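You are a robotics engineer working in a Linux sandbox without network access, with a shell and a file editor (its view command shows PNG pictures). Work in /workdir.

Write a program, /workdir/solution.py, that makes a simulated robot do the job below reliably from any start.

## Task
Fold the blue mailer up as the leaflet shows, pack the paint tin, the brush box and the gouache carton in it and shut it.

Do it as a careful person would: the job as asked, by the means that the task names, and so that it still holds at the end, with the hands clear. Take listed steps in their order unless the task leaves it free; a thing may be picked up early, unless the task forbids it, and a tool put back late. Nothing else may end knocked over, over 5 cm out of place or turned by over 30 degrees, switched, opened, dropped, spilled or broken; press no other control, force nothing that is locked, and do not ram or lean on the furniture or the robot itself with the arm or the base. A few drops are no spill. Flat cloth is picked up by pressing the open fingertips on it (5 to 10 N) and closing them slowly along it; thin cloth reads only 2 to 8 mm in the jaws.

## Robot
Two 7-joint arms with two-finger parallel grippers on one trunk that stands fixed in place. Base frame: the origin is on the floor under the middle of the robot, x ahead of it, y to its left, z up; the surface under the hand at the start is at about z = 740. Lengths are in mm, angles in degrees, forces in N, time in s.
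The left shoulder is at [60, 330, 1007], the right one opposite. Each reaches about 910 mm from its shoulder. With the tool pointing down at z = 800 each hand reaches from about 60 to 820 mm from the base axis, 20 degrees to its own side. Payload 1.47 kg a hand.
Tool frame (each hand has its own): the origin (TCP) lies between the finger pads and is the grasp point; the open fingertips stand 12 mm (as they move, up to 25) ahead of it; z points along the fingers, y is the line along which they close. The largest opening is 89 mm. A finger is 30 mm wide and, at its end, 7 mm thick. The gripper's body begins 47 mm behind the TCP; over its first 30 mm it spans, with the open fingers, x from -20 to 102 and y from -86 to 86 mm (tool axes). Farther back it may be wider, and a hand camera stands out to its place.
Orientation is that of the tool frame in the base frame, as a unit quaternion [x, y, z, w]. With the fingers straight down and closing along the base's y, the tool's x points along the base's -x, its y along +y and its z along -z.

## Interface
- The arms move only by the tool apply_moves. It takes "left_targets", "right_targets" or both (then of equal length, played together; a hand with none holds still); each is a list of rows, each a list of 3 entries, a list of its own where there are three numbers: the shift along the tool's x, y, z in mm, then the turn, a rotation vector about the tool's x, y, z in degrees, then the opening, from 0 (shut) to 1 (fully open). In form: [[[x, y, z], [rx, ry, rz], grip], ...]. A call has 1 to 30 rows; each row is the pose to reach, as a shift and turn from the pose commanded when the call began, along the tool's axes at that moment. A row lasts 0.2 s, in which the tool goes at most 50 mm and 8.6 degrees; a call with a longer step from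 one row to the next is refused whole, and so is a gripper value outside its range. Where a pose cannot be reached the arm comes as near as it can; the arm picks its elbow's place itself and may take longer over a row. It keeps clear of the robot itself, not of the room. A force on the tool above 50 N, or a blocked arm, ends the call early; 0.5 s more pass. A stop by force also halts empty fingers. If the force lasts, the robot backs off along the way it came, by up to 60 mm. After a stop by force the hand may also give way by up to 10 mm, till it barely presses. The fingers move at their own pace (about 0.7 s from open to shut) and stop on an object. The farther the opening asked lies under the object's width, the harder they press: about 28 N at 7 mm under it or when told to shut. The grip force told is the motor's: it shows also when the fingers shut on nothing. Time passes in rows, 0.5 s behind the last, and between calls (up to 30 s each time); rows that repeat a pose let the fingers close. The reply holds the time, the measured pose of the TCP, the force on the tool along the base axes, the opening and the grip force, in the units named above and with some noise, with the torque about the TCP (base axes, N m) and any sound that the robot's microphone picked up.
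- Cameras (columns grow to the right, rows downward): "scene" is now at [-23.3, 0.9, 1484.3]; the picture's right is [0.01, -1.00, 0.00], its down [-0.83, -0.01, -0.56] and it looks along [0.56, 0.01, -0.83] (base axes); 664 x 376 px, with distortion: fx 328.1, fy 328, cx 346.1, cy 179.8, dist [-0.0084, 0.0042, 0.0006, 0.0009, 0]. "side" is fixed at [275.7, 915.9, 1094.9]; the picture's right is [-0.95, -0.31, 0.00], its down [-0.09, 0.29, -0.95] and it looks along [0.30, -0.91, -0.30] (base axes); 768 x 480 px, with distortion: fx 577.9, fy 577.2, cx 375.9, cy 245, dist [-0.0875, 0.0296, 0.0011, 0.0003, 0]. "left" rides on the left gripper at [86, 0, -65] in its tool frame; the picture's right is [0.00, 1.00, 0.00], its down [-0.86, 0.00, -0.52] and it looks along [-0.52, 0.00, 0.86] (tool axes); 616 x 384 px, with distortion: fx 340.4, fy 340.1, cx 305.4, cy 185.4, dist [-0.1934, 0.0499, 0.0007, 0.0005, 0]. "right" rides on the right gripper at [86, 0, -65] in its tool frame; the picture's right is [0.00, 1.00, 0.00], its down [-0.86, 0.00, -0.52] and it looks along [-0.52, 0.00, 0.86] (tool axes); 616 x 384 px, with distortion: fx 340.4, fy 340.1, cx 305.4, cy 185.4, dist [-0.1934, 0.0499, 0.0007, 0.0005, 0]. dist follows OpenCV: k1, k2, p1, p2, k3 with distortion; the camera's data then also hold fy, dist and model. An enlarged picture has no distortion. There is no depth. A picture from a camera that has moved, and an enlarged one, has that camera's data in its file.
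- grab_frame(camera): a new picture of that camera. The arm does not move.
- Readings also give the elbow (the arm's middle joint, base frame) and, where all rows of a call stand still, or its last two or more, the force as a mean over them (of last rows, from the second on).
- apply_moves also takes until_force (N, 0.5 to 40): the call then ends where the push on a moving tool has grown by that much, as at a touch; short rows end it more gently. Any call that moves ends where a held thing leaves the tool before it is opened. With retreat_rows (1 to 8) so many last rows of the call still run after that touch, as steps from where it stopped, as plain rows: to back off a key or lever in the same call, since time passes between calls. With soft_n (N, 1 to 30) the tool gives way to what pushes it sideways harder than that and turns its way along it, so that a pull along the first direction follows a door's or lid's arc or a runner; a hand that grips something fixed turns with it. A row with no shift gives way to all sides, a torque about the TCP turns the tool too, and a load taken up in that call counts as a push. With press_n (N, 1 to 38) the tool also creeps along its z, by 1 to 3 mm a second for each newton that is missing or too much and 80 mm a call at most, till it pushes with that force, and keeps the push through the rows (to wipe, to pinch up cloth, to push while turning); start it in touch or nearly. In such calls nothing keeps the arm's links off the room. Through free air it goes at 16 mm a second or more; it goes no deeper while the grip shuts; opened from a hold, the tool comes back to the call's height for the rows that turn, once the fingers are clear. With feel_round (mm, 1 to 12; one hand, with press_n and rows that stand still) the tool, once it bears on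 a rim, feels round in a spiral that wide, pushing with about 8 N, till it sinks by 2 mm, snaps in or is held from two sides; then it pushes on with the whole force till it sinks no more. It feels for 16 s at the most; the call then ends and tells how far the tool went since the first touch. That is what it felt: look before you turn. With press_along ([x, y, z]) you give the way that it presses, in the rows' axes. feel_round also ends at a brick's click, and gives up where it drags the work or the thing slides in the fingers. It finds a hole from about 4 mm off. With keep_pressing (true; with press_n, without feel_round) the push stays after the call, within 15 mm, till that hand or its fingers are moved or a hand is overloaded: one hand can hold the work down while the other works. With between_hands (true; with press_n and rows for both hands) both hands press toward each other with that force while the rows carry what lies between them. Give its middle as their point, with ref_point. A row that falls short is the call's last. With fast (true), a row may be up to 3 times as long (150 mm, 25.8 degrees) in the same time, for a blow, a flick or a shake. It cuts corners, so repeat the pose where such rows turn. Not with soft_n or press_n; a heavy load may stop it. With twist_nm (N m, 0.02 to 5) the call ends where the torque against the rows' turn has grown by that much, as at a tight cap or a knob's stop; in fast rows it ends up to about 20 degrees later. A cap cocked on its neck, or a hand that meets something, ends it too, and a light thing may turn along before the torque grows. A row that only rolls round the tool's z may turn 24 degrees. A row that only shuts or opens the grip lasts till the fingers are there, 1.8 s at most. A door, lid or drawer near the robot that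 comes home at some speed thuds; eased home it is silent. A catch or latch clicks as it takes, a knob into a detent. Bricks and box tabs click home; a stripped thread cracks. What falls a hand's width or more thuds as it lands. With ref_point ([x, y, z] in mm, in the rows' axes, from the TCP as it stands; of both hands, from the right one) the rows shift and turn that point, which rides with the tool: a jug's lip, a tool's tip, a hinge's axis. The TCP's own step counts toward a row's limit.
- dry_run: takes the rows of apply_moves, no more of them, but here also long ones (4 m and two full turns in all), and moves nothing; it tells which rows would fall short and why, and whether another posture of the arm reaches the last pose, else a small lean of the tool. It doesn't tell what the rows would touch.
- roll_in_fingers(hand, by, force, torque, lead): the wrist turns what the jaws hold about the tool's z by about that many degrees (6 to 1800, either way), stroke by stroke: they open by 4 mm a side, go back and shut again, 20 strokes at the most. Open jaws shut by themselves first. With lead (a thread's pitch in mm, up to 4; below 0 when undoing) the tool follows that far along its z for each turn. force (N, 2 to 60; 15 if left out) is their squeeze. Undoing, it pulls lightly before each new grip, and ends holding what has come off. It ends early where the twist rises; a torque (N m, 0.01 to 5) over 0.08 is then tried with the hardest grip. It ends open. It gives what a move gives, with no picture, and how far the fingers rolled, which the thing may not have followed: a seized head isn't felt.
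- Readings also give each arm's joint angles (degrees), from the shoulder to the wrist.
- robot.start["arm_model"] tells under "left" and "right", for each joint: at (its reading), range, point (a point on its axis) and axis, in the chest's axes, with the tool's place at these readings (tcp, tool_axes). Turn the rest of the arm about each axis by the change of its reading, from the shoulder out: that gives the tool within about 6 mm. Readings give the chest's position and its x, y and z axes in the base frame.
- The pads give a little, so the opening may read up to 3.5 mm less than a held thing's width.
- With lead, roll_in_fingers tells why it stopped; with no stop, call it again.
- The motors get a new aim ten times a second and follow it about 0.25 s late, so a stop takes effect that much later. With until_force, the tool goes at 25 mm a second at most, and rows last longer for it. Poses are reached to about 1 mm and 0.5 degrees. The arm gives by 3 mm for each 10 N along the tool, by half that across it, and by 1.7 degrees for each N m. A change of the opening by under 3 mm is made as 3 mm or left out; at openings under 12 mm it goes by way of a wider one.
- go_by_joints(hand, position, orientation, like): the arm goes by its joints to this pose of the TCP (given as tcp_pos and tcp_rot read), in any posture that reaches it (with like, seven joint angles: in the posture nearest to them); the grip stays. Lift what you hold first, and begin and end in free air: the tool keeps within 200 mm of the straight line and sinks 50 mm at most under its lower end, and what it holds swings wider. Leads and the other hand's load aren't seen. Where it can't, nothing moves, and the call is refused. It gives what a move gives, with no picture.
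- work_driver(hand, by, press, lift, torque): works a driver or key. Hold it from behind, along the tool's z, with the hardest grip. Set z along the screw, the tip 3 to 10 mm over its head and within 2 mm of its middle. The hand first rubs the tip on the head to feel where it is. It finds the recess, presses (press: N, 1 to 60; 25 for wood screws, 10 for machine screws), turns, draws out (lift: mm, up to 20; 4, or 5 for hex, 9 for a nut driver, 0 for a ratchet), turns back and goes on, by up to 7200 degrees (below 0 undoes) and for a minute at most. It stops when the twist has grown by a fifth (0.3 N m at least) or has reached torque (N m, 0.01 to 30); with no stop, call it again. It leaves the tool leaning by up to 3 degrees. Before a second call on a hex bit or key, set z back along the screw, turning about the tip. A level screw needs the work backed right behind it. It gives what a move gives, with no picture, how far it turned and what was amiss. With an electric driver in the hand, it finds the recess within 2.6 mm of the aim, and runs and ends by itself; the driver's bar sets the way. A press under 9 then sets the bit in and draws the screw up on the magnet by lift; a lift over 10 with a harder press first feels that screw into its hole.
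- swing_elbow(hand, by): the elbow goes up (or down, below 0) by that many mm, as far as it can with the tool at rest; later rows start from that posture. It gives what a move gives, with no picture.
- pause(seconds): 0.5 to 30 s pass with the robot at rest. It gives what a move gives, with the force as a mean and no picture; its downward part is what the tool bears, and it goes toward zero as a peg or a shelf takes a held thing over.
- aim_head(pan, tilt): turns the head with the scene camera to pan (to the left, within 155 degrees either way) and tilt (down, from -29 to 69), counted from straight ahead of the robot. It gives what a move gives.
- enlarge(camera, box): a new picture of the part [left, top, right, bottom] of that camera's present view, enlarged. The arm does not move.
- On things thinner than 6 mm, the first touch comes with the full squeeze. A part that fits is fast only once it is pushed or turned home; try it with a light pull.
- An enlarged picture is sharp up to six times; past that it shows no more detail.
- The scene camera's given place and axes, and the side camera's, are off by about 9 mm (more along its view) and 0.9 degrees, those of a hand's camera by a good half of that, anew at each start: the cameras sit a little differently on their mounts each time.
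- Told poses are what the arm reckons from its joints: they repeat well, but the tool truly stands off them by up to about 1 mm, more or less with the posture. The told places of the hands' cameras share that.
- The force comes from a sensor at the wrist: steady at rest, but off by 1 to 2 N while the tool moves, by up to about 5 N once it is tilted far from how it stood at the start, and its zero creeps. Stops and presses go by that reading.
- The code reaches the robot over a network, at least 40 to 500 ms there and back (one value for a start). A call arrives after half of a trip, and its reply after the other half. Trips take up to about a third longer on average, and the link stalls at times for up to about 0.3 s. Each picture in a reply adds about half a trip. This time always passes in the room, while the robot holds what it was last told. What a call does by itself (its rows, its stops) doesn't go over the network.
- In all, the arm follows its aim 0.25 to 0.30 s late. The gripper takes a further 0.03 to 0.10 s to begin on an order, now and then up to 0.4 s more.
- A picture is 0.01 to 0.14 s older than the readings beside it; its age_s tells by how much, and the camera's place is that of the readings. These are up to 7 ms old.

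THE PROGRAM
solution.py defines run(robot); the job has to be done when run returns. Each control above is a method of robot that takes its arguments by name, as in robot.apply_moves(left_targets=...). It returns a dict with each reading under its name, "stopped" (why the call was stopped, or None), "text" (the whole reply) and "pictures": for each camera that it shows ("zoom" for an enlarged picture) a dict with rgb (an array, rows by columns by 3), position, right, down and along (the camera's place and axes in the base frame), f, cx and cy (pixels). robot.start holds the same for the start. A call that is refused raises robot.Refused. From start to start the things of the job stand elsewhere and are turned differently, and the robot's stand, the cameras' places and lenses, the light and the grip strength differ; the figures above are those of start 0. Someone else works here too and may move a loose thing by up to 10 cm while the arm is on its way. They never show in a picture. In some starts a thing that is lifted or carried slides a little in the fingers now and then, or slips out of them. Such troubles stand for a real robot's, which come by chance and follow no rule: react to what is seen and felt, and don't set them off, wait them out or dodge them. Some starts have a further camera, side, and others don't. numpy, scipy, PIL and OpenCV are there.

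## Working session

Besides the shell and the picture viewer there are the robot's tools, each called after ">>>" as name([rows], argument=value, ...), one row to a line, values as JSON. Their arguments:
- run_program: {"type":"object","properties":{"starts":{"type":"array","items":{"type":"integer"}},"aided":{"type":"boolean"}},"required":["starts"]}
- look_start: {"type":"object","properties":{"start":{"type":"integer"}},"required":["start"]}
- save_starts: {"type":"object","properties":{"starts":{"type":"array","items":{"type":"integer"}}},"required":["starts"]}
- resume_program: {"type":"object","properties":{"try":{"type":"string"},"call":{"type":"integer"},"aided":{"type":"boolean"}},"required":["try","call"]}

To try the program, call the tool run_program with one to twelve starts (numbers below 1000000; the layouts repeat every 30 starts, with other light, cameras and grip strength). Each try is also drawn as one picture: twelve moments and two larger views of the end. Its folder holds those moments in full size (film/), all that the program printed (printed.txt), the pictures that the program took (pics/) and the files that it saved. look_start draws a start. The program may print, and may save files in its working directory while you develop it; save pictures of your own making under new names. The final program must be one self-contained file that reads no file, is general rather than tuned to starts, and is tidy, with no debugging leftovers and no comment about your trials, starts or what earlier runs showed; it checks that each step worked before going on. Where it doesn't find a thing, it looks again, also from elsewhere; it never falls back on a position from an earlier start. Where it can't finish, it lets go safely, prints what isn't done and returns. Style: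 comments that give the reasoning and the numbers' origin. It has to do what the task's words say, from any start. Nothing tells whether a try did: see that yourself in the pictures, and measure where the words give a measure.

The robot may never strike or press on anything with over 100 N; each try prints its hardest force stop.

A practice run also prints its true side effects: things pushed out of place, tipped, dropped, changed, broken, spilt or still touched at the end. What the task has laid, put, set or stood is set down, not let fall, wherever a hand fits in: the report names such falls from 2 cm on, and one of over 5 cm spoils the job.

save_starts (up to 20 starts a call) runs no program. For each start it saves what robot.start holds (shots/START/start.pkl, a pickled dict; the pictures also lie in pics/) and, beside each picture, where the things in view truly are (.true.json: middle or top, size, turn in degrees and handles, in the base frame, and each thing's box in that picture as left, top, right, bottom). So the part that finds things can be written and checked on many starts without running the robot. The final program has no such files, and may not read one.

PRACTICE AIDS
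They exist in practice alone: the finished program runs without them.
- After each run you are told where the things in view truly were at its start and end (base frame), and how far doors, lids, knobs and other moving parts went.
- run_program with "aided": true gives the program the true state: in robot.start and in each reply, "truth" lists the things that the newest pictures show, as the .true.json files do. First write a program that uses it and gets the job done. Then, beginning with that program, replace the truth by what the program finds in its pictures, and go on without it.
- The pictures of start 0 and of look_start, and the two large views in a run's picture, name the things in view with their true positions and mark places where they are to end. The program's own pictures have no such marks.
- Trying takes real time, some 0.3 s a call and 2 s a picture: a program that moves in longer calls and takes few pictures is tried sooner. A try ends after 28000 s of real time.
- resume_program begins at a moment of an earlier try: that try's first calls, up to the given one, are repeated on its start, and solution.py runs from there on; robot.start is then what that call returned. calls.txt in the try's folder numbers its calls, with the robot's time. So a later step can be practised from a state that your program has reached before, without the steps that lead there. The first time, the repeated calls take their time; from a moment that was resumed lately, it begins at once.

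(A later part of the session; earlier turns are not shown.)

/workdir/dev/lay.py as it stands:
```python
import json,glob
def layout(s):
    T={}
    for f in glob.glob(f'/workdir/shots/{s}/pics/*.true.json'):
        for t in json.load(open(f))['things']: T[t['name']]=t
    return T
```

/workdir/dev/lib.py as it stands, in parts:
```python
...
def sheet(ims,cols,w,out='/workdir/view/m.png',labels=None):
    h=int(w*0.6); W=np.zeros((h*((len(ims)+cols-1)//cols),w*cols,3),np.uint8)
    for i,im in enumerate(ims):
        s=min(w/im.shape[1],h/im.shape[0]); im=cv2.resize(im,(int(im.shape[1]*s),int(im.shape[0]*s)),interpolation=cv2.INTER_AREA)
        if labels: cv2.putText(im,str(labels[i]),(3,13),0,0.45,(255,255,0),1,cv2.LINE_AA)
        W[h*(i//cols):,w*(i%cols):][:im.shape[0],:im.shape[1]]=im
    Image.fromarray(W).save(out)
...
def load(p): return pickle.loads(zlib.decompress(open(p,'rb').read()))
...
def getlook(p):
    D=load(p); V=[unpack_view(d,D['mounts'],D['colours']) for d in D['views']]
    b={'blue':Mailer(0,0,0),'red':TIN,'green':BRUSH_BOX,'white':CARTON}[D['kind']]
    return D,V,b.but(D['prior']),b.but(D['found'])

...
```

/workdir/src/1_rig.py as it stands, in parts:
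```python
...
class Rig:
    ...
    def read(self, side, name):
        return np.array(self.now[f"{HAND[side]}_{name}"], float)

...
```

```bash
cd /workdir; cat src/6_pack.py; cat dev/xd.py; cat dev/hook.py
```

```text
# ----------------------------------------------------------------------------------- packing

BOARD = 9.0              # the thickness of the board that the goods lie on
BITE = 8.5               # how far the fingertips reach down a good's sides: they thicken above that

# Side by side the goods would leave no room for fingers, so they are stacked in the middle.
TIN = Good("the paint tin", "red", 125, 52, 16, rounding=1.4)
BRUSH_BOX = Good("the brush box", "green", 160, 36, 16)
CARTON = Good("the gouache carton", "white", 90, 26, 17)
GOODS = (TIN, BRUSH_BOX, CARTON)


def opening_way(place, slope=80):
    """The left hand's shut fingers, from before the upright lid to where it lies flat behind."""
    slopes = np.linspace(max(slope + 20, 100), -5, 12)
    return [place.pose(on_lid(s, slope) + (-50, -PAD_HALF, 0), DOWN, vec(0, 1, 0), 0)
            for s, slope in [(210, slopes[0])] + [(150, slope) for slope in slopes]]


def packing_ways(place):
    """The ways at the packing place that come nearest to the arms' limits."""
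    yield LEFT, opening_way(place)[::4]
    yield RIGHT, [on_flap_corner(place, RIGHT, 35, fold) for fold in (0, 60, 120)]
    for side in HAND:
        yield side, [drawn_back(on_wing_middle(place, side, 35, 0), 90), on_wing_middle(place, side, 28, 90)]
        yield side, [astride(place, side, slope, u, 6) for slope, u in ((35, 190), (35, 61), (125, 61), (101, 220))]
        yield side, spreading_way(place, side, 99)


PACK_STATION = Station(Place(440, 140, -93), RIGHT, [(-90, 235), (0, 240), (90, 235)], packing_ways)


def open_lid(job):
    """Bend the lid back until it stays at about 40 degrees, clear of the hand that packs."""
    rig = job.rig
    job.hold(PACK_STATION)
    box = job.look({"lid": 15})
    if box.slope > 48:
        poses = opening_way(box.place, box.slope)
        rig.go(LEFT, jaws(0))
        rig.fly(LEFT, *poses[::4])
        rig.go(LEFT, *poses, step=25)
        rig.pause(3)
        rig.go(LEFT, *poses[:3:-2], shifted(poses[3], 50 * UP))
        rig.park(LEFT)
        job.expect({"lid": -52})
    job.leave_wall()
    if job.look({"lid": 12, "flap": 12, "left wing": 10, "right wing": 10}).slope > 52:
        raise Trouble("the lid does not stay open")


def true_up_again(job):
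    """The rest of the work is done here, and the right hand's camera is to guide the packing."""
    job.settle(PACK_STATION)
    job.true_up(RIGHT, ((170, 10, 30), (-95, 10, -30), (-10, -10, 0)), job.spread(job.box), FAR)


def bed(good):
    """The height at which a good is to lie in the tray."""
    return CARD + sum(other.height for other in GOODS[:[other.name for other in GOODS].index(good.name)])


def refind(guesses, views, reach, spread, turns=range(-15, 16, 3)):
    """Fit a good that lies within this reach and these turns of one of the guesses; its sides may
    be in the light or in the shade."""
    fits = []
    for good, sides in itertools.product(guesses, (True, False)):
        guess, _ = search(good.but(dict(sides=sides)), views[-1], good["x"] + vec(-reach, reach),
                          good["y"] + vec(-reach, reach), good["yaw"] + np.array(turns))
        fits.append(fit(guess, views, spread, (6, 4, 3, 2.5)))
    good = max(fits, key=lambda found: found.support).body
    if fit(good, views[-1:], spread, (2.5,)).support < 0.55:       # the newest picture has to show it
        raise Trouble(f"{good.name} is not where it seemed to be")
    return good


def find(job, good):
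    """Search all of the table for a good, and fit it to an enlarged picture."""
    room, eyes = job.room, job.eyes
    wide = eyes.grab("scene")
    good = good.but(dict(x=500.0, y=-100.0, z=TABLE + BOARD + good.height / 2))
    good, _ = search(good, wide, (220, 850), (-500, 500), range(0, 180, 12),
                     lambda points: room.lookup(room.low, points))
    sight = good.middle - wide.position

    def lying(w, pitch=0):
        """On the same line of sight, with its foot at this height."""
        z = TABLE + w + (good.height * cos(pitch) + good.length * abs(sin(pitch))) / 2
        x, y, z = wide.position + sight * (z - wide.position[2]) / sight[2]
        return good.but(dict(x=x, y=y, z=z, pitch=pitch))

    # If that line leads into the tray, it lies there and not on the board.
    inside = (np.abs(job.box.place.local(lying(bed(good)).middle)[:2]) < (HALF_U, HALF_V)).all()
    flat = lying(bed(good) if inside else BOARD)
    view = eyes.close_up(np.vstack(flat.faces()), 70).hide(job.box.faces(["front"]))
    if not job.dropped:
        return refind([flat], [view], 30, PLACE_SPREAD)
    # What has fallen may lean on a wall or on another good.
    return refind([flat] + [lying(0, pitch) for pitch in (-60, -40, -20, 20, 40, 60)], [view], 40,
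                  dict(PLACE_SPREAD, pitch=8), range(0, 180, 6))


def is_packed(job, good):
    """Whether it lies in the tray, clear of where the wings (u = 90) and the flap come down."""
    corners = job.box.place.local(np.vstack(good.faces()))
    return np.abs(corners[:, 0]).max() < 84.5 and np.abs(corners[:, 1]).max() < 45


def over_tray(place, good, u, w, facing):
    """A hand that holds a good level and lengthwise, with its underside at w."""
    return place.pose((u * facing, 0, w + good.height - BITE), DOWN, vec(facing, 0, 0), None,
                      (0, 0, tip_ahead(good.width)))


def on_good(good, facing, depth, u=0, gap=None):
    """A hand with its jaws across a good's width, u from its middle toward the hand's camera, and
    its fingertips so deep below the top.  Leaning by over 55 degrees, it would meet a wall."""
    axes = good.but({"pitch": np.clip(good["pitch"], -55, 55)}).axes
    return BASE.pose(BASE.local(good.middle + axes @ (u * facing, 0, good.height / 2 - depth)), -axes[:, 2],
                     facing * axes[:, 0], gap, (0, 0, tip_ahead(good.width)))


def pick_up(job, good):
    """Grip a good.  Returns the function that gives the hand's pose over the tray."""
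    rig, eyes, place = job.rig, job.eyes, job.box.place

    def way(taking, putting):
        return ([on_good(good, taking, depth) for depth in (-75, BITE, -90)]
                + [over_tray(place, good, 0, w, putting) for w in (100, 0)])

    def merit(facings):
        # Little turning is best, and the camera keeps to the high end of a good that leans.
        poses = way(*facings)
        return (rig.plan(RIGHT, poses).score - np.linalg.norm(turn_of(poses[0].R.T @ poses[-1].R)) / 20
                + 40 * min(poses[0].R[2, 0] + 0.3, 0))

    taking, putting = max(itertools.product((1, -1), repeat=2), key=merit)
    rig.go(RIGHT, jaws(good.width + 24))
    rig.fly(RIGHT, *way(taking, putting))
    # The hand's camera is the truer one.  Its two pictures give the height as well, and the last
    # shows that the good is still there.
    views, spread = [], dict(x=8, y=8, yaw=4, z=6)
    if job.dropped:
        spread = dict(PLACE_SPREAD, z=15, pitch=10, roll=10)
    for height, reach in ((75, 30), (14, 8)):
        rig.go(RIGHT, on_good(good, taking, -height), STAY, step=25)
        views.append(eyes.grab("right"))
        good = refind([good], views, reach, spread)
    on = partial(on_good, good, taking)
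    for spare, u in ((12, 0), (6, 0), (6, 20), (6, -20)):      # a neighbour may lie close by
        rig.go(RIGHT, on(-8, u, good.width + spare), STAY, STAY, step=15)
        rig.go(RIGHT, on(BITE, u), step=5, until_force=5)
        if (on(BITE, u).p - rig.measured(RIGHT).p) @ on(0).R[:, 2] < 3:
            rig.grip(RIGHT, good.name, good.width, good.width - 5)
            return partial(over_tray, place, good, u, facing=putting)
        rig.go(RIGHT, on(-8, u), step=15)
    raise Trouble(f"the fingers find no room beside {good.name}")


def pack(job, good):
    """Set a good in the middle of the tray, on the ones before it."""
    rig = job.rig
    job.settle(PACK_STATION)
    found, place = find(job, good), job.box.place
    if is_packed(job, found) and not job.dropped:        # what fell in is taken up again and set down
        return
    above = pick_up(job, found)
    job.dropped = False
    taken, high = rig.told[RIGHT]._replace(gap=None), above(RIM + 12)
    way = [shifted(taken, UP * (high.p[2] - taken.p[2]))]
    # It comes in from the side, clear of the wings; if it slips there, it falls in line with the rest.
    aside = place.local(taken.p)[0]
    if abs(aside) > HALF_U:
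        way.append(shifted(high, place.R[:, 0] * math.copysign(max(abs(aside) - 100, 230), aside)))
    try:
        rig.go(RIGHT, *way, high, STAY, step=30)
        job.confirm(place)
        rig.go(RIGHT, above(bed(good) - 5), step=4, until_force=4)
        if rig.measured(RIGHT).p[2] > above(bed(good) + 15).p[2]:
            raise Trouble(f"{good.name} caught on something")
    except Trouble:
        job.dropped = RIGHT not in rig.holds
        if not job.dropped:                      # back to where it came from
            rig.go(RIGHT, rig.told[RIGHT]._replace(p=vec(*rig.told[RIGHT].p[:2], high.p[2])), *way[::-1],
                   shifted(taken, 15 * UP), step=25)
            rig.go(RIGHT, shifted(taken, 5 * DOWN), step=4, until_force=4)
            rig.release(RIGHT, good.width + 8)
        raise
    rig.release(RIGHT, good.width + 4)
    rig.go(RIGHT, above(bed(good) + 15), step=8)
    rig.go(RIGHT, above(130))
    rig.park(RIGHT)
    job.look()
    if not is_packed(job, find(job, good)):
        raise Trouble(f"{good.name} does not lie as it should")


# ---------------------------------------------------------------------------------- shutting

def on_flap_corner(place, side, slope, fold, gap=None):
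    along = lid_axes(slope + fold)[0]
    return place.pose(on_lid(LID, slope) + 30 * along + (62 * side, 0, 0),
                      vec(-side * cos(24), 0, 0) - along * sin(24), -along, gap)


def on_wing_middle(place, side, slope, fold, gap=None):
    return on_wing(place, side, on_lid(71, slope), slope, fold, 25, 18, 1, gap)


def astride(place, side, slope, u, height, spare=4):
    """One finger sweeps a wing, this high over the lid; the other lies behind the lid as an anvil."""
    along, inward = lid_axes(slope)
    gap = height + CARD + spare
    return place.pose(on_lid(71, slope) + (gap / 2 - MID - spare) * inward + (side * u, 0, 0),
                      vec(-side, 0, 0), -along, gap, (0, 0, tip_ahead(gap)))


def fold_flap(job):
    """Pinch a corner of the tuck flap and fold it to 120 degrees; it stays at about 70."""
    rig = job.rig
    job.settle(PACK_STATION)
    box = job.look({"lid": 8, "flap": 12}, ({"flap": 0}, {"flap": 60}))
    if box["flap"] > 58:
        return
    place, slope = box.place, box.slope
    side = max((RIGHT, LEFT), key=lambda side: min(8, rig.plan(
        side, [on_flap_corner(place, side, slope, fold) for fold in (0, 60, 120)]).score))
    pinch = partial(on_flap_corner, place, side, slope)
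    start = pinch(box["flap"], 45)
    turning = [pinch(fold) for fold in np.linspace(box["flap"], 120, 13)]
    rig.fly(side, drawn_back(start, 100), *turning[::3])
    rig.go(side, drawn_back(start, 55), step=25)
    job.confirm(place)
    rig.go(side, start, STAY, step=25)
    rig.grip(side, "the tuck flap", CARD)
    rig.go(side, *turning, *wait(6), turn=5)
    rig.go(side, *(pinch(fold) for fold in range(110, 69, -10)), turn=5)
    rig.release(side, 35)
    rig.go(side, drawn_back(rig.told[side], 100))
    rig.park(side)
    job.expect({"flap": 69})
    if job.look({"lid": 8, "flap": 15})["flap"] < 58:
        raise Trouble(f"the tuck flap stands at {job.box['flap']:.0f} degrees only")


def spreading_way(place, side, slope):
    """Clear of a wing, round it as it stands at 113 degrees, and with it at 87."""
    pose = on_wing(place, side, on_lid(62, slope), slope, 78, 40, 48, -1, 45)
    behind, pulled = (shifted(pose, place.R @ (side * (9.2 + 59 * cos(fold)), 0, 0)) for fold in (113, 87))
    return [drawn_back(behind, 80), behind, pulled]


def spread_wings(job):
    """Bend both wings back to square: there is only 10 mm between the brush box and the walls.

    The hands pull against each other, each with its inner finger behind a wing's edge.
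    """
    rig = job.rig
    ways = {side: spreading_way(job.box.place, side, job.box.slope) for side in HAND}
    for side in HAND:
        rig.fly(side, *ways[side])
    rig.move({side: [way[1], STAY] for side, way in ways.items()}, step=20)
    rig.move({side: [way[2], *wait(0.6), way[1]] for side, way in ways.items()}, step=6)
    rig.move({side: [way[0]] for side, way in ways.items()}, step=20)
    job.expect({"left wing": 88, "right wing": 88})


def fold_wings(job):
    """Fold both wings flat on the lid, so that they stay a little past square, and raise the lid.

    One hand or the other always has hold of the lid, for the tray would slide away from a push.
    """
    rig = job.rig
    job.settle(PACK_STATION)
    box = job.look({"lid": 8, "left wing": 30, "right wing": 30})
    place, slope = box.place, box.slope

    def pinch(side, fold, slope=slope, gap=None):
        return on_wing_middle(place, side, slope, fold, gap)

    def sweeping(side, slope=slope):
        # The anvil must not slide under load, or it curls up: so the hand first goes all the way
        # in, on the wing's arc, and only then shuts.
        at = partial(astride, place, side, slope)
        return ([at(135, 38)] + [at(WING_U + 46 * cos(fold), 46 * sin(fold) - 1) for fold in range(70, 131, 15)]
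                + [at(61, height, 0) for height in (30, 24, 18, 12)])

    def flat(side, slope):
        return astride(place, side, slope, 61, 6, 0)._replace(gap=0)

    starts = {side: pinch(side, box[f"{HAND[side]} wing"], gap=45) for side in HAND}
    turning = {side: [pinch(side, fold, 28) for fold in np.linspace(box[f"{HAND[side]} wing"], 90, 10)[1:]]
               for side in HAND}
    for side in HAND:
        rig.fly(side, drawn_back(starts[side], 90), starts[side], *turning[side][2::3])
    rig.move({side: [drawn_back(starts[side], 55)] for side in HAND}, step=25)
    job.confirm(place)
    rig.move({side: [starts[side], STAY] for side in HAND}, step=25)
    rig.move({side: [jaws(0)] for side in HAND})
    for side in HAND:
        rig.grip(side, "the lid's wing", CARD)
    # A first fold leaves the wings at 50 degrees, which the open jaws can span.
    rig.move({side: turning[side] + wait(2) for side in HAND}, turn=5)
    rig.move({side: [pinch(side, fold, 28) for fold in (80, 70, 60)] + [pinch(side, 50)] for side in HAND}, turn=5)
    job.expect({"left wing": 50, "right wing": 50})
    for side in (RIGHT, LEFT):
        rig.release(side, 30)
        rig.go(side, drawn_back(rig.told[side], 70))
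        rig.fly(side, astride(place, side, slope, 190, 38), *(flat(side, s) for s in (slope, 80, 125)))
        rig.go(side, sweeping(side)[0], step=20)
        rig.go(side, *sweeping(side), STAY, flat(side, slope), step=7)
        rig.grip(side, "the wing flat on the lid", 2 * CARD)
    # Taken on to 125 degrees, the lid stays about upright.
    rig.move({side: [flat(side, s) for s in np.linspace(slope, 125, 12)] + wait(4) for side in HAND}, turn=5)
    rig.move({side: [flat(side, s) for s in np.linspace(125, 101, 4)] for side in HAND}, turn=5)
    job.expect({"lid": 9, "left wing": 103, "right wing": 103})
    for side in (LEFT, RIGHT):
        rig.holds.pop(side)
        rig.go(side, *sweeping(side, 101)[::-1], step=8)
        rig.go(side, astride(place, side, 101, 220, 38))
    spread_wings(job)
    for side in HAND:
        rig.park(side)
    box = job.look({"lid": 8, "flap": 8, "left wing": 12, "right wing": 12})
    if min(box["left wing"], box["right wing"]) < 78:
        raise Trouble("a wing would not clear its side wall")


def shut_lid(job):
    """Bring the lid down with one finger on it and one on the flap, which steers the flap inside."""
    rig = job.rig
    job.settle(PACK_STATION)
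    box = job.look({"lid": 8, "flap": 8})
    place, gap = box.place, 58

    def steadying(u, w):
        return place.pose((-u, -15, w), vec(sin(20), 0, -cos(20)), vec(-1, 0, 0), 0, (-PAD_HALF, 0, TIP))

    def on_flap(slope, fold, r):
        along, inward = lid_axes(slope + fold)
        return place.pose(on_lid(LID, slope) + r * along - MID * inward + (15, gap / 2, 0), DOWN, vec(1, 0, 0),
                          gap, (0, 0, tip_ahead(gap)))

    def on_top(slope, s, deeper=0):
        return place.pose(on_lid(s, slope) - MID * lid_axes(slope)[1] + (15, -gap / 2, -deeper), DOWN,
                          vec(1, 0, 0), gap, (0, 0, tip_ahead(gap)))

    rig.go(LEFT, jaws(0))
    rig.fly(LEFT, steadying(220, 150), steadying(97, 70))
    rig.go(LEFT, steadying(130, 100))
    job.confirm(place)
    rig.go(LEFT, steadying(97, 84), STAY)
    unloaded = rig.read(LEFT, "force")
    rig.touch(LEFT, steadying(97, 55))
    rig.exert({LEFT: unloaded + 13 * UP})
    start = on_flap(box.slope, box["flap"], 45)
    tuck = [on_flap(*corner) for corner in ((108, 77, 44), (120, 86, 42), (135, 98, 38), (142, 106, 35),
                                            (150, 111, 30), (158, 108, 23))]
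    home = [on_top(*corner) for corner in ((163, 62), (170, 78), (178, 85), (180, 85, 3), (180, 85, 6))]
    rig.go(RIGHT, jaws(gap))
    rig.fly(RIGHT, shifted(start, place.R @ (150, 0, 70)), start, *tuck[::2], home[-1])
    rig.go(RIGHT, shifted(start, 60 * UP), start, STAY)
    rig.go(RIGHT, *tuck, step=6)
    rig.go(RIGHT, *home, STAY, step=4)
    rig.pause(8)
    rig.go(RIGHT, on_top(180, 85, -70), step=10)
    rig.go(LEFT, steadying(110, 110), steadying(160, 170))
    job.expect({"lid": 90, "flap": 90, "left wing": 92, "right wing": 92})
    for side in HAND:
        rig.park(side)
    if job.look({"lid": 10}).slope < 174:
        raise Trouble(f"the lid stands {180 - job.box.slope:.0f} degrees open")


# ----------------------------------------------------------------------------------- the job

TRIES = 4

STEPS = (
    ("finding the mailer", survey),
    ("folding up the front wall", fold_front),
    ("folding up the back wall", fold_back),
    *((f"folding in the {HAND[side]} ears", partial(fold_ears, side=side)) for side in (LEFT, RIGHT)),
    *((f"locking the {HAND[side]} side wall", partial(lock_side, side=side)) for side in (RIGHT, LEFT)),
    ("opening the lid wide", open_lid),
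    ("measuring the tray", true_up_again),
    *((f"packing {good.name}", partial(pack, good=good)) for good in GOODS),
    ("folding the tuck flap", fold_flap),
    ("folding the lid's wings", fold_wings),
    ("shutting the lid", shut_lid))


def run(robot):
    job = Job(robot)
    for number, (name, step) in enumerate(STEPS):
        for _ in range(TRIES):
            try:
                step(job)
                break
            except Trouble as trouble:
                print(f"Trouble in {name}: {trouble}.")
                job.let_go()
        else:
            print("Not done: " + ", ".join(name for name, _ in STEPS[number:]) + ".")
            return
    print("The mailer is folded, packed and shut.")
VERB=1; TRIES=3
def drop(good,u,v,job):
    rig=job.rig; job.settle(PACK_STATION); good=find(job,good); above=pick_up(job,good); taken=rig.told[RIGHT]._replace(gap=None)
    high=above(RIM+12)
    at=lambda u:shifted(high,job.box.place.R@(u,v,0))
    rig.go(RIGHT,shifted(taken,UP*(high.p[2]-taken.p[2])),at(max(u+120,230)),at(u+90),step=30); rig.holds.clear()
    try: rig.go(RIGHT,at(u+60),at(u+30)._replace(gap=good.width+8),at(u),step=30)
    except Trouble as t: print(t)
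    rig.go(RIGHT,shifted(rig.told[RIGHT],60*UP)); rig.park(RIGHT); job.dropped=True
    job.eyes.grab('scene'); t=TRUTH[GN[good.colour]]; print('DROP',good.name,u,job.box.place.local(t['centre']),round(t['yaw']-job.box['yaw']),t['tilt'])
def steps(drops):
    S=[]
    for good,u,v in drops: S+=[('drop',partial(drop,good,u,v)),('pack',partial(pack,good=good))]
    return S
_print=print
def print(*a,**k):
    t=' '.join(map(str,a))
    if not (t.startswith('   fit') and ' c' in t and 'err' not in t) and not t.startswith('=='): _print(t)


# ---- dev hook
import pickle as _pk, base64 as _b64, zlib as _zl
np.set_printoptions(precision=1, suppress=True, linewidth=200)
import builtins as _bi
def print(*a,**k):
    t=' '.join(map(str,a)); open('log.txt','a').write(t+'\n')
    if VERB or not t.startswith(('   fit','==','   NOTE')) and 'left the tool' not in t or 'hardest' in t or 'thud' in t or 'leant' in t: _bi.print(t)
TRUTH={}; STATE=None; FIRST=0; LAST=99; VERB=1; MOM=0; LOOKS=[]
TN={'front':'front wall','back':'back wall','flap':'tuck flap','left wing':'left lid wing','right wing':'right lid wing'}
ab=lambda n:''.join(w[0] for w in n.split()).upper() if ' ' in n else n
class Proxy:
    def __init__(s,r): s._r=r; s.start=dict(r.start); s.Refused=r.Refused; s.n=0; s.t=0; s.hp=''; s.note(r.start)
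    def note(s,o):
        s.t=o.get('time_s',s.t)
        for t in o.get('truth',[]): TRUTH[t['name'].replace('blue mailer ','')]=dict(t,at=s.n)
    def __getattr__(s,n):
        f=getattr(s._r,n)
        def g(**k):
            try: o=f(**k)
            except s.Refused as e: print('   REFUSED',s.n,n,str(e)[:150]); raise
            s.n+=1; s.note(o)
            if o.get('stopped') and 'as much as' not in o['stopped']: print('   STOP',s.n,o['stopped'][:130])
            for l in o['text'].splitlines():
                if l.startswith('heard') or 'out of reach' in l or 'leant' in l or ('hardest press' in l and l!=s.hp): print('   NOTE',s.n,l[:200])
                if 'hardest press' in l: s.hp=l
            if 'left_force' in o:
                wr=JOB.rig.arms[RIGHT].wall_room(JOB.rig.arms[RIGHT].balls(np.array(o['right_joint angles']),o['right_opening']))
                if wr<-6 and s.n>1: print(f'   WALL {s.n} {wr:.0f}')
            if 'left_force' in o and JOB.box:
                P=JOB.box.place; ff=lambda x:','.join(f'{a:.0f}' for a in x); m=TRUTH.get('blue mailer'); line=f"{s.n} {n[:5]} {s.t:.0f}s"
                for h in ('left','right'):
                    tip=P.local(o[h+'_tcp_pos']+Rotation.from_quat(o[h+'_tcp_rot']).apply([0,0,24]))
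                    if np.linalg.norm(tip)<330: line+=f" |{h[0]} {ff(tip)} F{ff(P.R.T@o[h+'_force'])} g{o[h+'_opening']:.0f}"+(f" M{ff(100*P.R.T@o[h+'_moment'])} G{o[h+'_grip_force']:.0f}" if MOM else '')
                line+=' | '+' '.join(sorted(f"{ab(n)}={t['now']:.0f}" for n,t in TRUTH.items() if 'now' in t and abs(t['now'])>1.5 and t['at']==s.n))
                if m and m['at']==s.n: line+=f" @{ff(P.local(m['centre']))} {m['yaw']-P.yaw:.0f}"+(f" t{m['tilt']}" if m['tilt'] else '')
                open('trace.txt','a').write(line+'\n')
            return o
        return g
def save(name,obj): open(name,'wb').write(_zl.compress(_pk.dumps(obj),1))
def pack_view(v):
    return dict(camera=v.camera,png=cv2.imencode('.png',v.raw.astype(np.uint8))[1].tobytes(),told=v.told,focal=v.focal,centre=v.centre,lens=v.lens,open=cv2.imencode('.png',(v.open*255).astype(np.uint8))[1].tobytes())
GN={'red':'paint tin','green':'brush box','white':'gouache carton'}
def versus(b,names):
    if isinstance(b,Good):
        t=TRUTH.get(GN[b.colour]); return 'no truth' if not t else f"{b.colour} err {vec(*(b.middle-t['centre']),wrap(b['yaw']-t['yaw'],180))}"+('' if t['at']>=JOB.rig.robot.n-1 else ' old')
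    m=TRUTH.get('blue mailer'); o=f"({b['x']:.0f},{b['y']:.0f},{b['yaw']:.0f})"
    if m: o+=f" e({b['x']-m['centre'][0]:.0f},{b['y']-m['centre'][1]:.0f},{b['yaw']-m['yaw']:.0f})"+(f"t{m['tilt']}" if m['tilt'] else '')+('' if m['at']>=JOB.rig.robot.n-1 else 'old')
    for n in names:
        if n in b.CUT and (names[n]!=4 or abs(b[n]-TRUTH.get(TN.get(n,n),{'now':b[n]})['now'])>6 and TRUTH[TN.get(n,n)]['at']>=JOB.rig.robot.n-1): t=TRUTH.get(TN.get(n,n)); o+=f" {ab(n)}={b[n]:.0f}"+(f"/{t['now']:.0f}"+('' if t['at']>=JOB.rig.robot.n-1 else '?') if t else '')
    return o
_fit=fit; LASTFIT=[]
def fit(body,views,spread,*a,**k):
    f=_fit(body,views,spread,*a,**k)
    if not isinstance(body,Good): print(f'   fit {JOB.rig.robot.n} s{f.support:.2f} c{cover(f.body,views[0])/100:.0f}',versus(f.body,spread))
    if not a or a[0]!=FAR or len(views)>1 or cover(f.body,views[0])>cover(LASTFIT[0].body,views[0]): keep(body,views,spread,f)
    LASTFIT[:]=[f]; return f
def keep(body,views,spread,f):
    save(f'look_{JOB.rig.robot.n:03d}.pkl',dict(views=[pack_view(v) for v in views],mounts=dict(JOB.eyes.mounts),colours=JOB.eyes.colours,kind=body.colour,prior=body.values,expected=JOB.box.values if JOB.box else None,found=f.body.values,spread=spread,truth=TRUTH,n=JOB.rig.robot.n))
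_refind=refind
def refind(guesses,views,reach,spread,*a):
    global fit
    L=[]; outer=fit
    def fit(*a,**k): L.append(_fit(*a,**k)); return L[-1]
    try: return _refind(guesses,views,reach,spread,*a)
    finally:
        fit=outer; f=max(L[:-1],key=lambda f:f.support); keep(guesses[0],views,spread,f); t=TRUTH.get(GN[f.body.colour],{})
        print(f'   fit {JOB.rig.robot.n}',views[-1].camera,'/'.join(f'{x.support:.2f}' for x in L),versus(f.body,spread),f"p{f.body['pitch']:.0f} r{f.body['roll']:.0f} /{t.get('tilt')}")
def angles(): return ' '.join(sorted(f"{ab(n)}={t['now']:.0f}" for n,t in TRUTH.items() if 'now' in t and abs(t['now'])>1.5))
P3=lambda p:(p.x,p.y,p.yaw)
def dump(job):
    h=job.eyes.head; r=job.room.__dict__
    return dict(n=job.rig.robot.n,start={k:job.rig.robot.start[k] for k in ('arm_model','chest position','chest axes')},now={k:v for k,v in job.rig.now.items() if k.startswith(('left_','right_'))},
      box=job.box.values,room={k:(v.astype(np.int16) if k in('inside','free') else v) for k,v in r.items() if k!='grid'},mounts=job.eyes.mounts,colours=job.eyes.colours,
      head=dict(camera='scene',raw=np.zeros(h.raw.shape,np.uint8),told=h.told,focal=h.focal,centre=h.centre,lens=h.lens),told={k:tuple(v) for k,v in job.rig.told.items()},holds=job.rig.holds,
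      held=job.held and (job.held.side,P3(job.held.place),job.held.facing),places={P3(k):P3(v) for k,v in job.places.items()},
      rest={k:v for k,v in job.__dict__.items() if k not in('rig','eyes','box','room','held','places')},truth=TRUTH)
def restore(r,S):
    r.start={**S['now'],**S['start'],**r.start}; r.n=S['n']; job=Job(r); TRUTH.update({**S['truth'],**TRUTH})
    job.box=Mailer(0,0,0).but(S['box']); job.room=object.__new__(Room); job.room.__dict__.update(S['room'],grid=table_grid(Room.X,Room.Y,Room.CELL))
    job.rig.arms[RIGHT].bound=min(-445,S['room'].get('right_end',Room.Y[0]+5*np.percentile(np.argmax(S['room']['inside'][65:130]>0,axis=1),75))+45)
    job.eyes.mounts=S['mounts']; job.eyes.colours=S['colours']; job.eyes.head=object.__new__(View); job.eyes.head.__dict__.update(S['head'])
    job.rig.told={k:Pose(*v) for k,v in S['told'].items()}; job.rig.holds=S['holds']; job.__dict__.update({k:v for k,v in S['rest'].items() if k!='front_at_rest'}); job.locked=S['rest'].get('locked',{s for s in HAND if job.box[HAND[s]+' outer wall']>80}); job.rig.things=lambda:[job.box.balls(),job.room.balls]
    W={P3(s.wish):s.wish for s in (BACK_STATION,PACK_STATION,*SIDE_STATIONS.values())}; job.places={W[k]:Place(*v) for k,v in S['places'].items() if k in W}
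    if S['held']: side,p,f=S['held']; job.held=Hold(side,next((q for q in job.places.values() if P3(q)==p),Place(*p)),f)
    return job
_run=run; _Job=Job
def run(robot):
    global JOB,Job,STEPS
    r=Proxy(robot); JOB=restore(r,_pk.loads(_zl.decompress(_b64.b64decode(STATE)))) if STATE else Job(r); Job=lambda robot:JOB
    def wrapped(k,name,step):
        def f(job):
            try: step(job)
            except Trouble: print('   at call',r.n,angles()); raise
            if job.room: save(f'state_{k+1}.pkl',dump(job))
            print(f'== {k} {name[-24:]} n={r.n} t={r.t:.0f}',angles() if VERB>1 else '')
        return f
    STEPS=[(name,wrapped(k,name,step)) for k,(name,step) in enumerate(STEPS)][FIRST:LAST]
    _run(r); print(angles())
```

```bash
cd /workdir; cat dev/lib.py; cat dev/vl.py; ls runs | tail -8; ls runs/092_start46; cat runs/092_start46/log.txt | tail -30
```

```text
import glob,json,pickle,time,sys
exec(compile(''.join(open(_f).read() for _f in sorted(glob.glob('/workdir/src/[0-9]_*.py'))),'/workdir/solution.py','exec'))
from PIL import Image
np.set_printoptions(precision=1,suppress=True,linewidth=200)
exec(open('/workdir/dev/lay.py').read())
class StartOnly:
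    Refused=type('Refused',(Exception,),{})
    def __init__(s,n): s.start=pickle.load(open(f'/workdir/shots/{n}/start.pkl','rb'))
def overlay(view,body,scale=1,all_=False):
    im=np.clip(view.raw*(140/np.median(view.raw))**0.7,0,255).astype(np.uint8); im[view.open<0.5]=im[view.open<0.5]*0.75
    im=cv2.resize(im,None,fx=scale,fy=scale,interpolation=cv2.INTER_CUBIC)
    F=body.faces(); pairs,n=view.rim(F); P=view.project(np.vstack(F))
    px=lambda p:tuple(int(c*16) for c in (p+0.5)*scale-0.5)
    if all_:
        for i in view.shown(F): cv2.polylines(im,[np.array([px(p) for p in view.project(F[i])],np.int32)],True,(255,160,0),1,cv2.LINE_AA,4)
    if len(pairs):
        m=P[pairs].mean(1); d=view.edges(body.colour,m,n,4)
        for a,e in zip(m,d): cv2.circle(im,px(a),18,(255,0,0) if np.isnan(e) else (255,255,0) if abs(e)>1.5 else (0,255,0),-1,cv2.LINE_AA,4)
    return im
def sheet(ims,cols,w,out='/workdir/view/m.png',labels=None):
    h=int(w*0.6); W=np.zeros((h*((len(ims)+cols-1)//cols),w*cols,3),np.uint8)
    for i,im in enumerate(ims):
        s=min(w/im.shape[1],h/im.shape[0]); im=cv2.resize(im,(int(im.shape[1]*s),int(im.shape[0]*s)),interpolation=cv2.INTER_AREA)
        if labels: cv2.putText(im,str(labels[i]),(3,13),0,0.45,(255,255,0),1,cv2.LINE_AA)
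        W[h*(i//cols):,w*(i%cols):][:im.shape[0],:im.shape[1]]=im
    Image.fromarray(W).save(out)
import zlib
def load(p): return pickle.loads(zlib.decompress(open(p,'rb').read()))
def unpack_view(d,mounts,colours):
    v=object.__new__(View); v.camera=d['camera']; v.raw=cv2.imdecode(np.frombuffer(d['png'],np.uint8),-1).astype(np.float32); v.told=d['told']; v.focal=d['focal']; v.centre=d['centre']; v.lens=d['lens']; v.open=cv2.imdecode(np.frombuffer(d['open'],np.uint8),-1).astype(np.float32)/255
    v.remount(mounts[v.camera]); v.balance(colours[v.camera]); return v
def room_pic(room,view):
    im=sample(view.raw,view.project(room.grid)); im=np.clip(im*(140/np.median(view.raw))**0.7,0,255).astype(np.uint8)
    im=cv2.resize(im,None,fx=2,fy=2); 
    for m,c in (((room.inside>0).astype(np.uint8),(0,255,0)),(room.taken,(255,0,0))):
        cs,_=cv2.findContours(cv2.resize(m,None,fx=2,fy=2,interpolation=cv2.INTER_NEAREST),cv2.RETR_LIST,cv2.CHAIN_APPROX_NONE); cv2.drawContours(im,cs,-1,c,1)
    return np.ascontiguousarray(im[::-1,::-1])

def getlook(p):
    D=load(p); V=[unpack_view(d,D['mounts'],D['colours']) for d in D['views']]
    b={'blue':Mailer(0,0,0),'red':TIN,'green':BRUSH_BOX,'white':CARTON}[D['kind']]
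    return D,V,b.but(D['prior']),b.but(D['found'])

def getjob(p):
    S=load(p); r=type('R',(),dict(start={**S['now'],**S['start']}))(); job=Job(r)
    job.box=Mailer(0,0,0).but(S['box']); job.room=object.__new__(Room); job.room.__dict__.update(S['room'],grid=table_grid(Room.X,Room.Y,Room.CELL))
    job.rig.arms[RIGHT].bound=min(-445,S['room']['right_end']+45); job.rig.things=lambda:[job.box.balls(),job.room.balls]; job.S=S
    return job
def why(arm,way,other=None):
    p=arm.plan(way,other)
    if p.postures is None: return 'unreachable'
    Q=p.postures; B=[arm.balls(q,max(w.gap or 0 for w in way)) for q in Q]; m=np.minimum(Q-arm.low,arm.high-Q).min(0)
    return f"score {p.score:.0f} jnt{m.argmin()+1} {m.min():.0f} elb {Q[:,3].min():.0f} swing {Q[np.abs(Q[:,2]).argmax(),2]:.0f} wall {min(map(arm.wall_room,B)):.0f}"+(f" apart {min(clearance(b,other) for b in B):.0f}" if other is not None else '')
exec(open('/workdir/dev/lib.py').read())
# vl.py run n n n ...   overlays of saved looks
d=sorted(glob.glob(f'/workdir/runs/{sys.argv[1]}*'))[0]; ims=[]; L=[]
for n in sys.argv[2:]:
    D,V,p,f=getlook(f'{d}/look_{int(n):03d}.pkl'); ims+=[overlay(v,f,2,True) for v in V]; L+=[n]*len(V)
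c=1 if len(ims)==1 else 2 if len(ims)<5 else 3
sheet(ims,c,{1:900,2:700,3:560}[c],labels=L)
089_start50
089_start55
089_start57
089_start58
089_start59
090_start50
091_start46
092_start46
calls.txt
film
film.png
log.txt
look_215.pkl
look_217.pkl
look_221.pkl
look_223.pkl
look_232.pkl
look_234.pkl
look_238.pkl
look_240.pkl
look_245.pkl
look_251.pkl
look_253.pkl
look_254.pkl
look_256.pkl
look_260.pkl
look_262.pkl
look_271.pkl
look_273.pkl
look_277.pkl
look_279.pkl
look_284.pkl
look_290.pkl
look_292.pkl
look_293.pkl
look_295.pkl
look_299.pkl
look_301.pkl
look_310.pkl
look_312.pkl
look_316.pkl
look_321.pkl
look_323.pkl
look_327.pkl
look_332.pkl
look_334.pkl
look_338.pkl
pics
printed.txt
solution.py
state_1.pkl
state_2.pkl
state_3.pkl
state_4.pkl
state_5.pkl
trace.txt
   fit 234 scene 0.53/0.36/0.70/0.00/1.00/0.43/0.64/0.43/0.50/0.47/0.16/0.17/0.14/0.14/1.00 red err [ 2.2  1.7 -1.7 -1.7] p-42 r0 /43
   fit 238 right 1.00/1.00/1.00 red err [-0.6 -0.3  1.7 -0.2] p-45 r-0 /43
   fit 240 right 1.00/1.00/1.00 red err [-0.6  0.6  0.3 -0.2] p-44 r0 /43
   fit 253 scene 1.00/0.88/1.00 red err [1.  1.1 0.  0. ] p0 r0 /0
   fit 256 scene 1.00/0.49/1.00 green err [ 2.   4.   0.  -0.2] p0 r0 /0
   fit 260 right 1.00/1.00/1.00 green err [ 0.7  1.  -1.9 -0.1] p0 r0 /0
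   fit 262 right 1.00/1.00/1.00 green err [-0.   1.  -2.6 -0.1] p0 r0 /0
DROP the brush box 70 [133.3  -0.5  57. ] 180 40
   fit 273 scene 0.66/0.53/0.70/0.00/1.00/0.68/0.76/0.31/0.24/0.25/0.10/0.12/0.12/0.13/1.00 green err [0.5 1.1 0.6 0.9] p-41 r0 /40
   fit 277 right 1.00/1.00/1.00 green err [-1.   1.1 -0.8  0.5] p-40 r-0 /40
   fit 279 right 1.00/1.00/1.00 green err [-0.9  0.7 -2.3  0.4] p-41 r-1 /40
   fit 292 scene 0.49/0.99/0.99 green err [0.2 0.1 0.  0.3] p0 r0 /0
   fit 295 scene 0.96/1.00/1.00 white err [ 1.7  5.2  0.5 -0.1] p0 r0 /0
   fit 299 right 0.86/1.00/1.00 white err [-0.2  1.4 -1.4 -0.2] p0 r0 /0
   fit 301 right 0.92/1.00/1.00 white err [-0.6  1.3 -1.9 -0.2] p0 r0 /0
DROP the gouache carton 85 [142.4  -1.1  39. ] 180 49
   fit 312 scene 0.71/0.52/0.35/0.48/0.77/0.54/0.75/0.58/0.80/0.56/0.30/0.26/0.42/0.37/0.80 white err [ 15.8   7.8 -15.6 -41.8] p15 r0 /49
   fit 316 right 0.14/0.10/0.17 white err [-13.6  15.6 -18.2 -60.3] p14 r-1 /49
   at call 316 BW=89 FW=90 LBE=90 LFE=90 LIW=86 LOW=90 LWT=93 RBE=90 RFE=90 RIW=92 ROW=90 RWT=87 lid=-57
Trouble in pack: the gouache carton is not where it seemed to be.
   fit 323 scene 0.75/0.54/0.48/0.44/0.72/0.54/0.79/0.54/0.79/0.58/0.25/0.30/0.39/0.45/0.82 white err [ 16.1   7.3 -15.6 -44.4] p-16 r0 /49
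   fit 327 right 0.10/0.11/0.11 white err [-12.1  17.7 -17.8 -59.4] p-15 r-0 /49
   at call 327 BW=89 FW=90 LBE=90 LFE=90 LIW=86 LOW=90 LWT=93 RBE=90 RFE=90 RIW=92 ROW=90 RWT=87 lid=-57
Trouble in pack: the gouache carton is not where it seemed to be.
   fit 334 scene 0.75/0.56/0.48/0.44/0.74/0.54/0.84/0.54/0.80/0.58/0.23/0.28/0.40/0.34/0.80 white err [ 15.4   6.6 -15.6 -43.5] p-15 r0 /49
   fit 338 right 0.12/0.15/0.15 white err [-14.6  17.5 -19.8 -58. ] p-14 r-2 /49
   at call 338 BW=89 FW=90 LBE=90 LFE=90 LIW=86 LOW=90 LWT=93 RBE=90 RFE=90 RIW=92 ROW=90 RWT=87 lid=-57
Trouble in pack: the gouache carton is not where it seemed to be.
Not done: pack.
BW=89 FW=90 LBE=90 LFE=90 LIW=86 LOW=90 LWT=93 RBE=90 RFE=90 RIW=92 ROW=90 RWT=87 lid=-57
```

```bash
cd /workdir; export OMP_NUM_THREADS=1; python3 dev/vl.py 092 312 316
```

```text
(no output)
```

View /workdir/view/m.png

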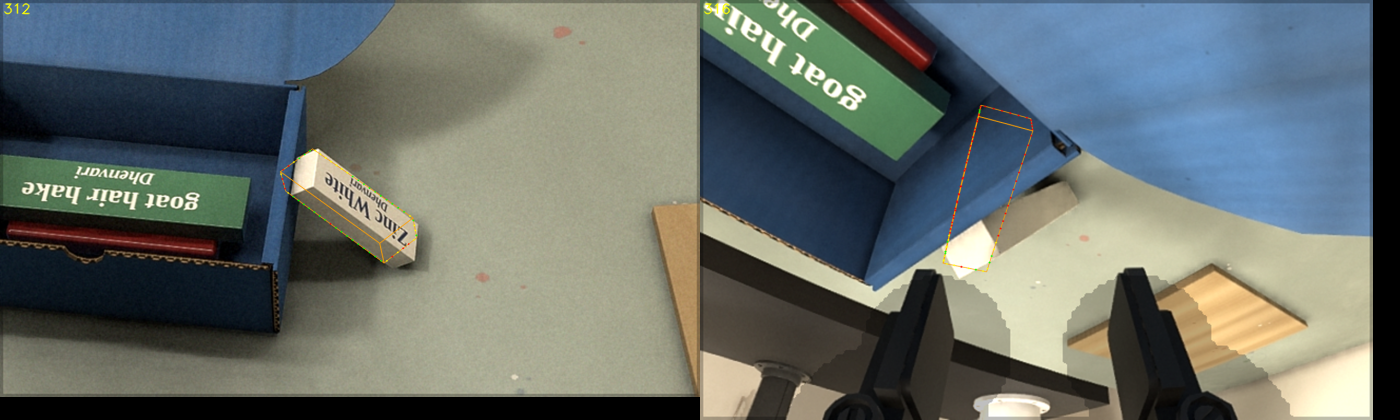

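```bash
cd /workdir; export OMP_NUM_THREADS=1; cat > dev/t31.py <<'E'
exec(open('/workdir/dev/lib.py').read())
ims=[];L=[]
P=['runs/092_start46/look_312.pkl','runs/092_start46/look_316.pkl']
for d in sorted(glob.glob('runs/089_*'))[:8]:
    for p in sorted(glob.glob(d+'/look_*.pkl'))[::-1]:
        D=load(p)
        if D['kind']=='white' and D['views'][0]['camera']=='scene' and D['found']['z']<765: P.append(p); break
for p in P:
    D,V,pr,f=getlook(p); v=V[-1]
    r,g,b=cv2.split(cv2.GaussianBlur(v.rgb,(0,0),1)); level=(r+g+b)/3+0.03
    h=((r+b)/2-g)/level
    im=np.clip(h/0.1*128+100,0,255).astype(np.uint8)
    ims+=[np.clip(v.raw*(140/np.median(v.raw))**0.7,0,255).astype(np.uint8),np.dstack([im]*3)]; L+=[p[5:16],'']
sheet(ims,4,400,labels=L)
E
python3 dev/t31.py
```

```text
(no output)
```

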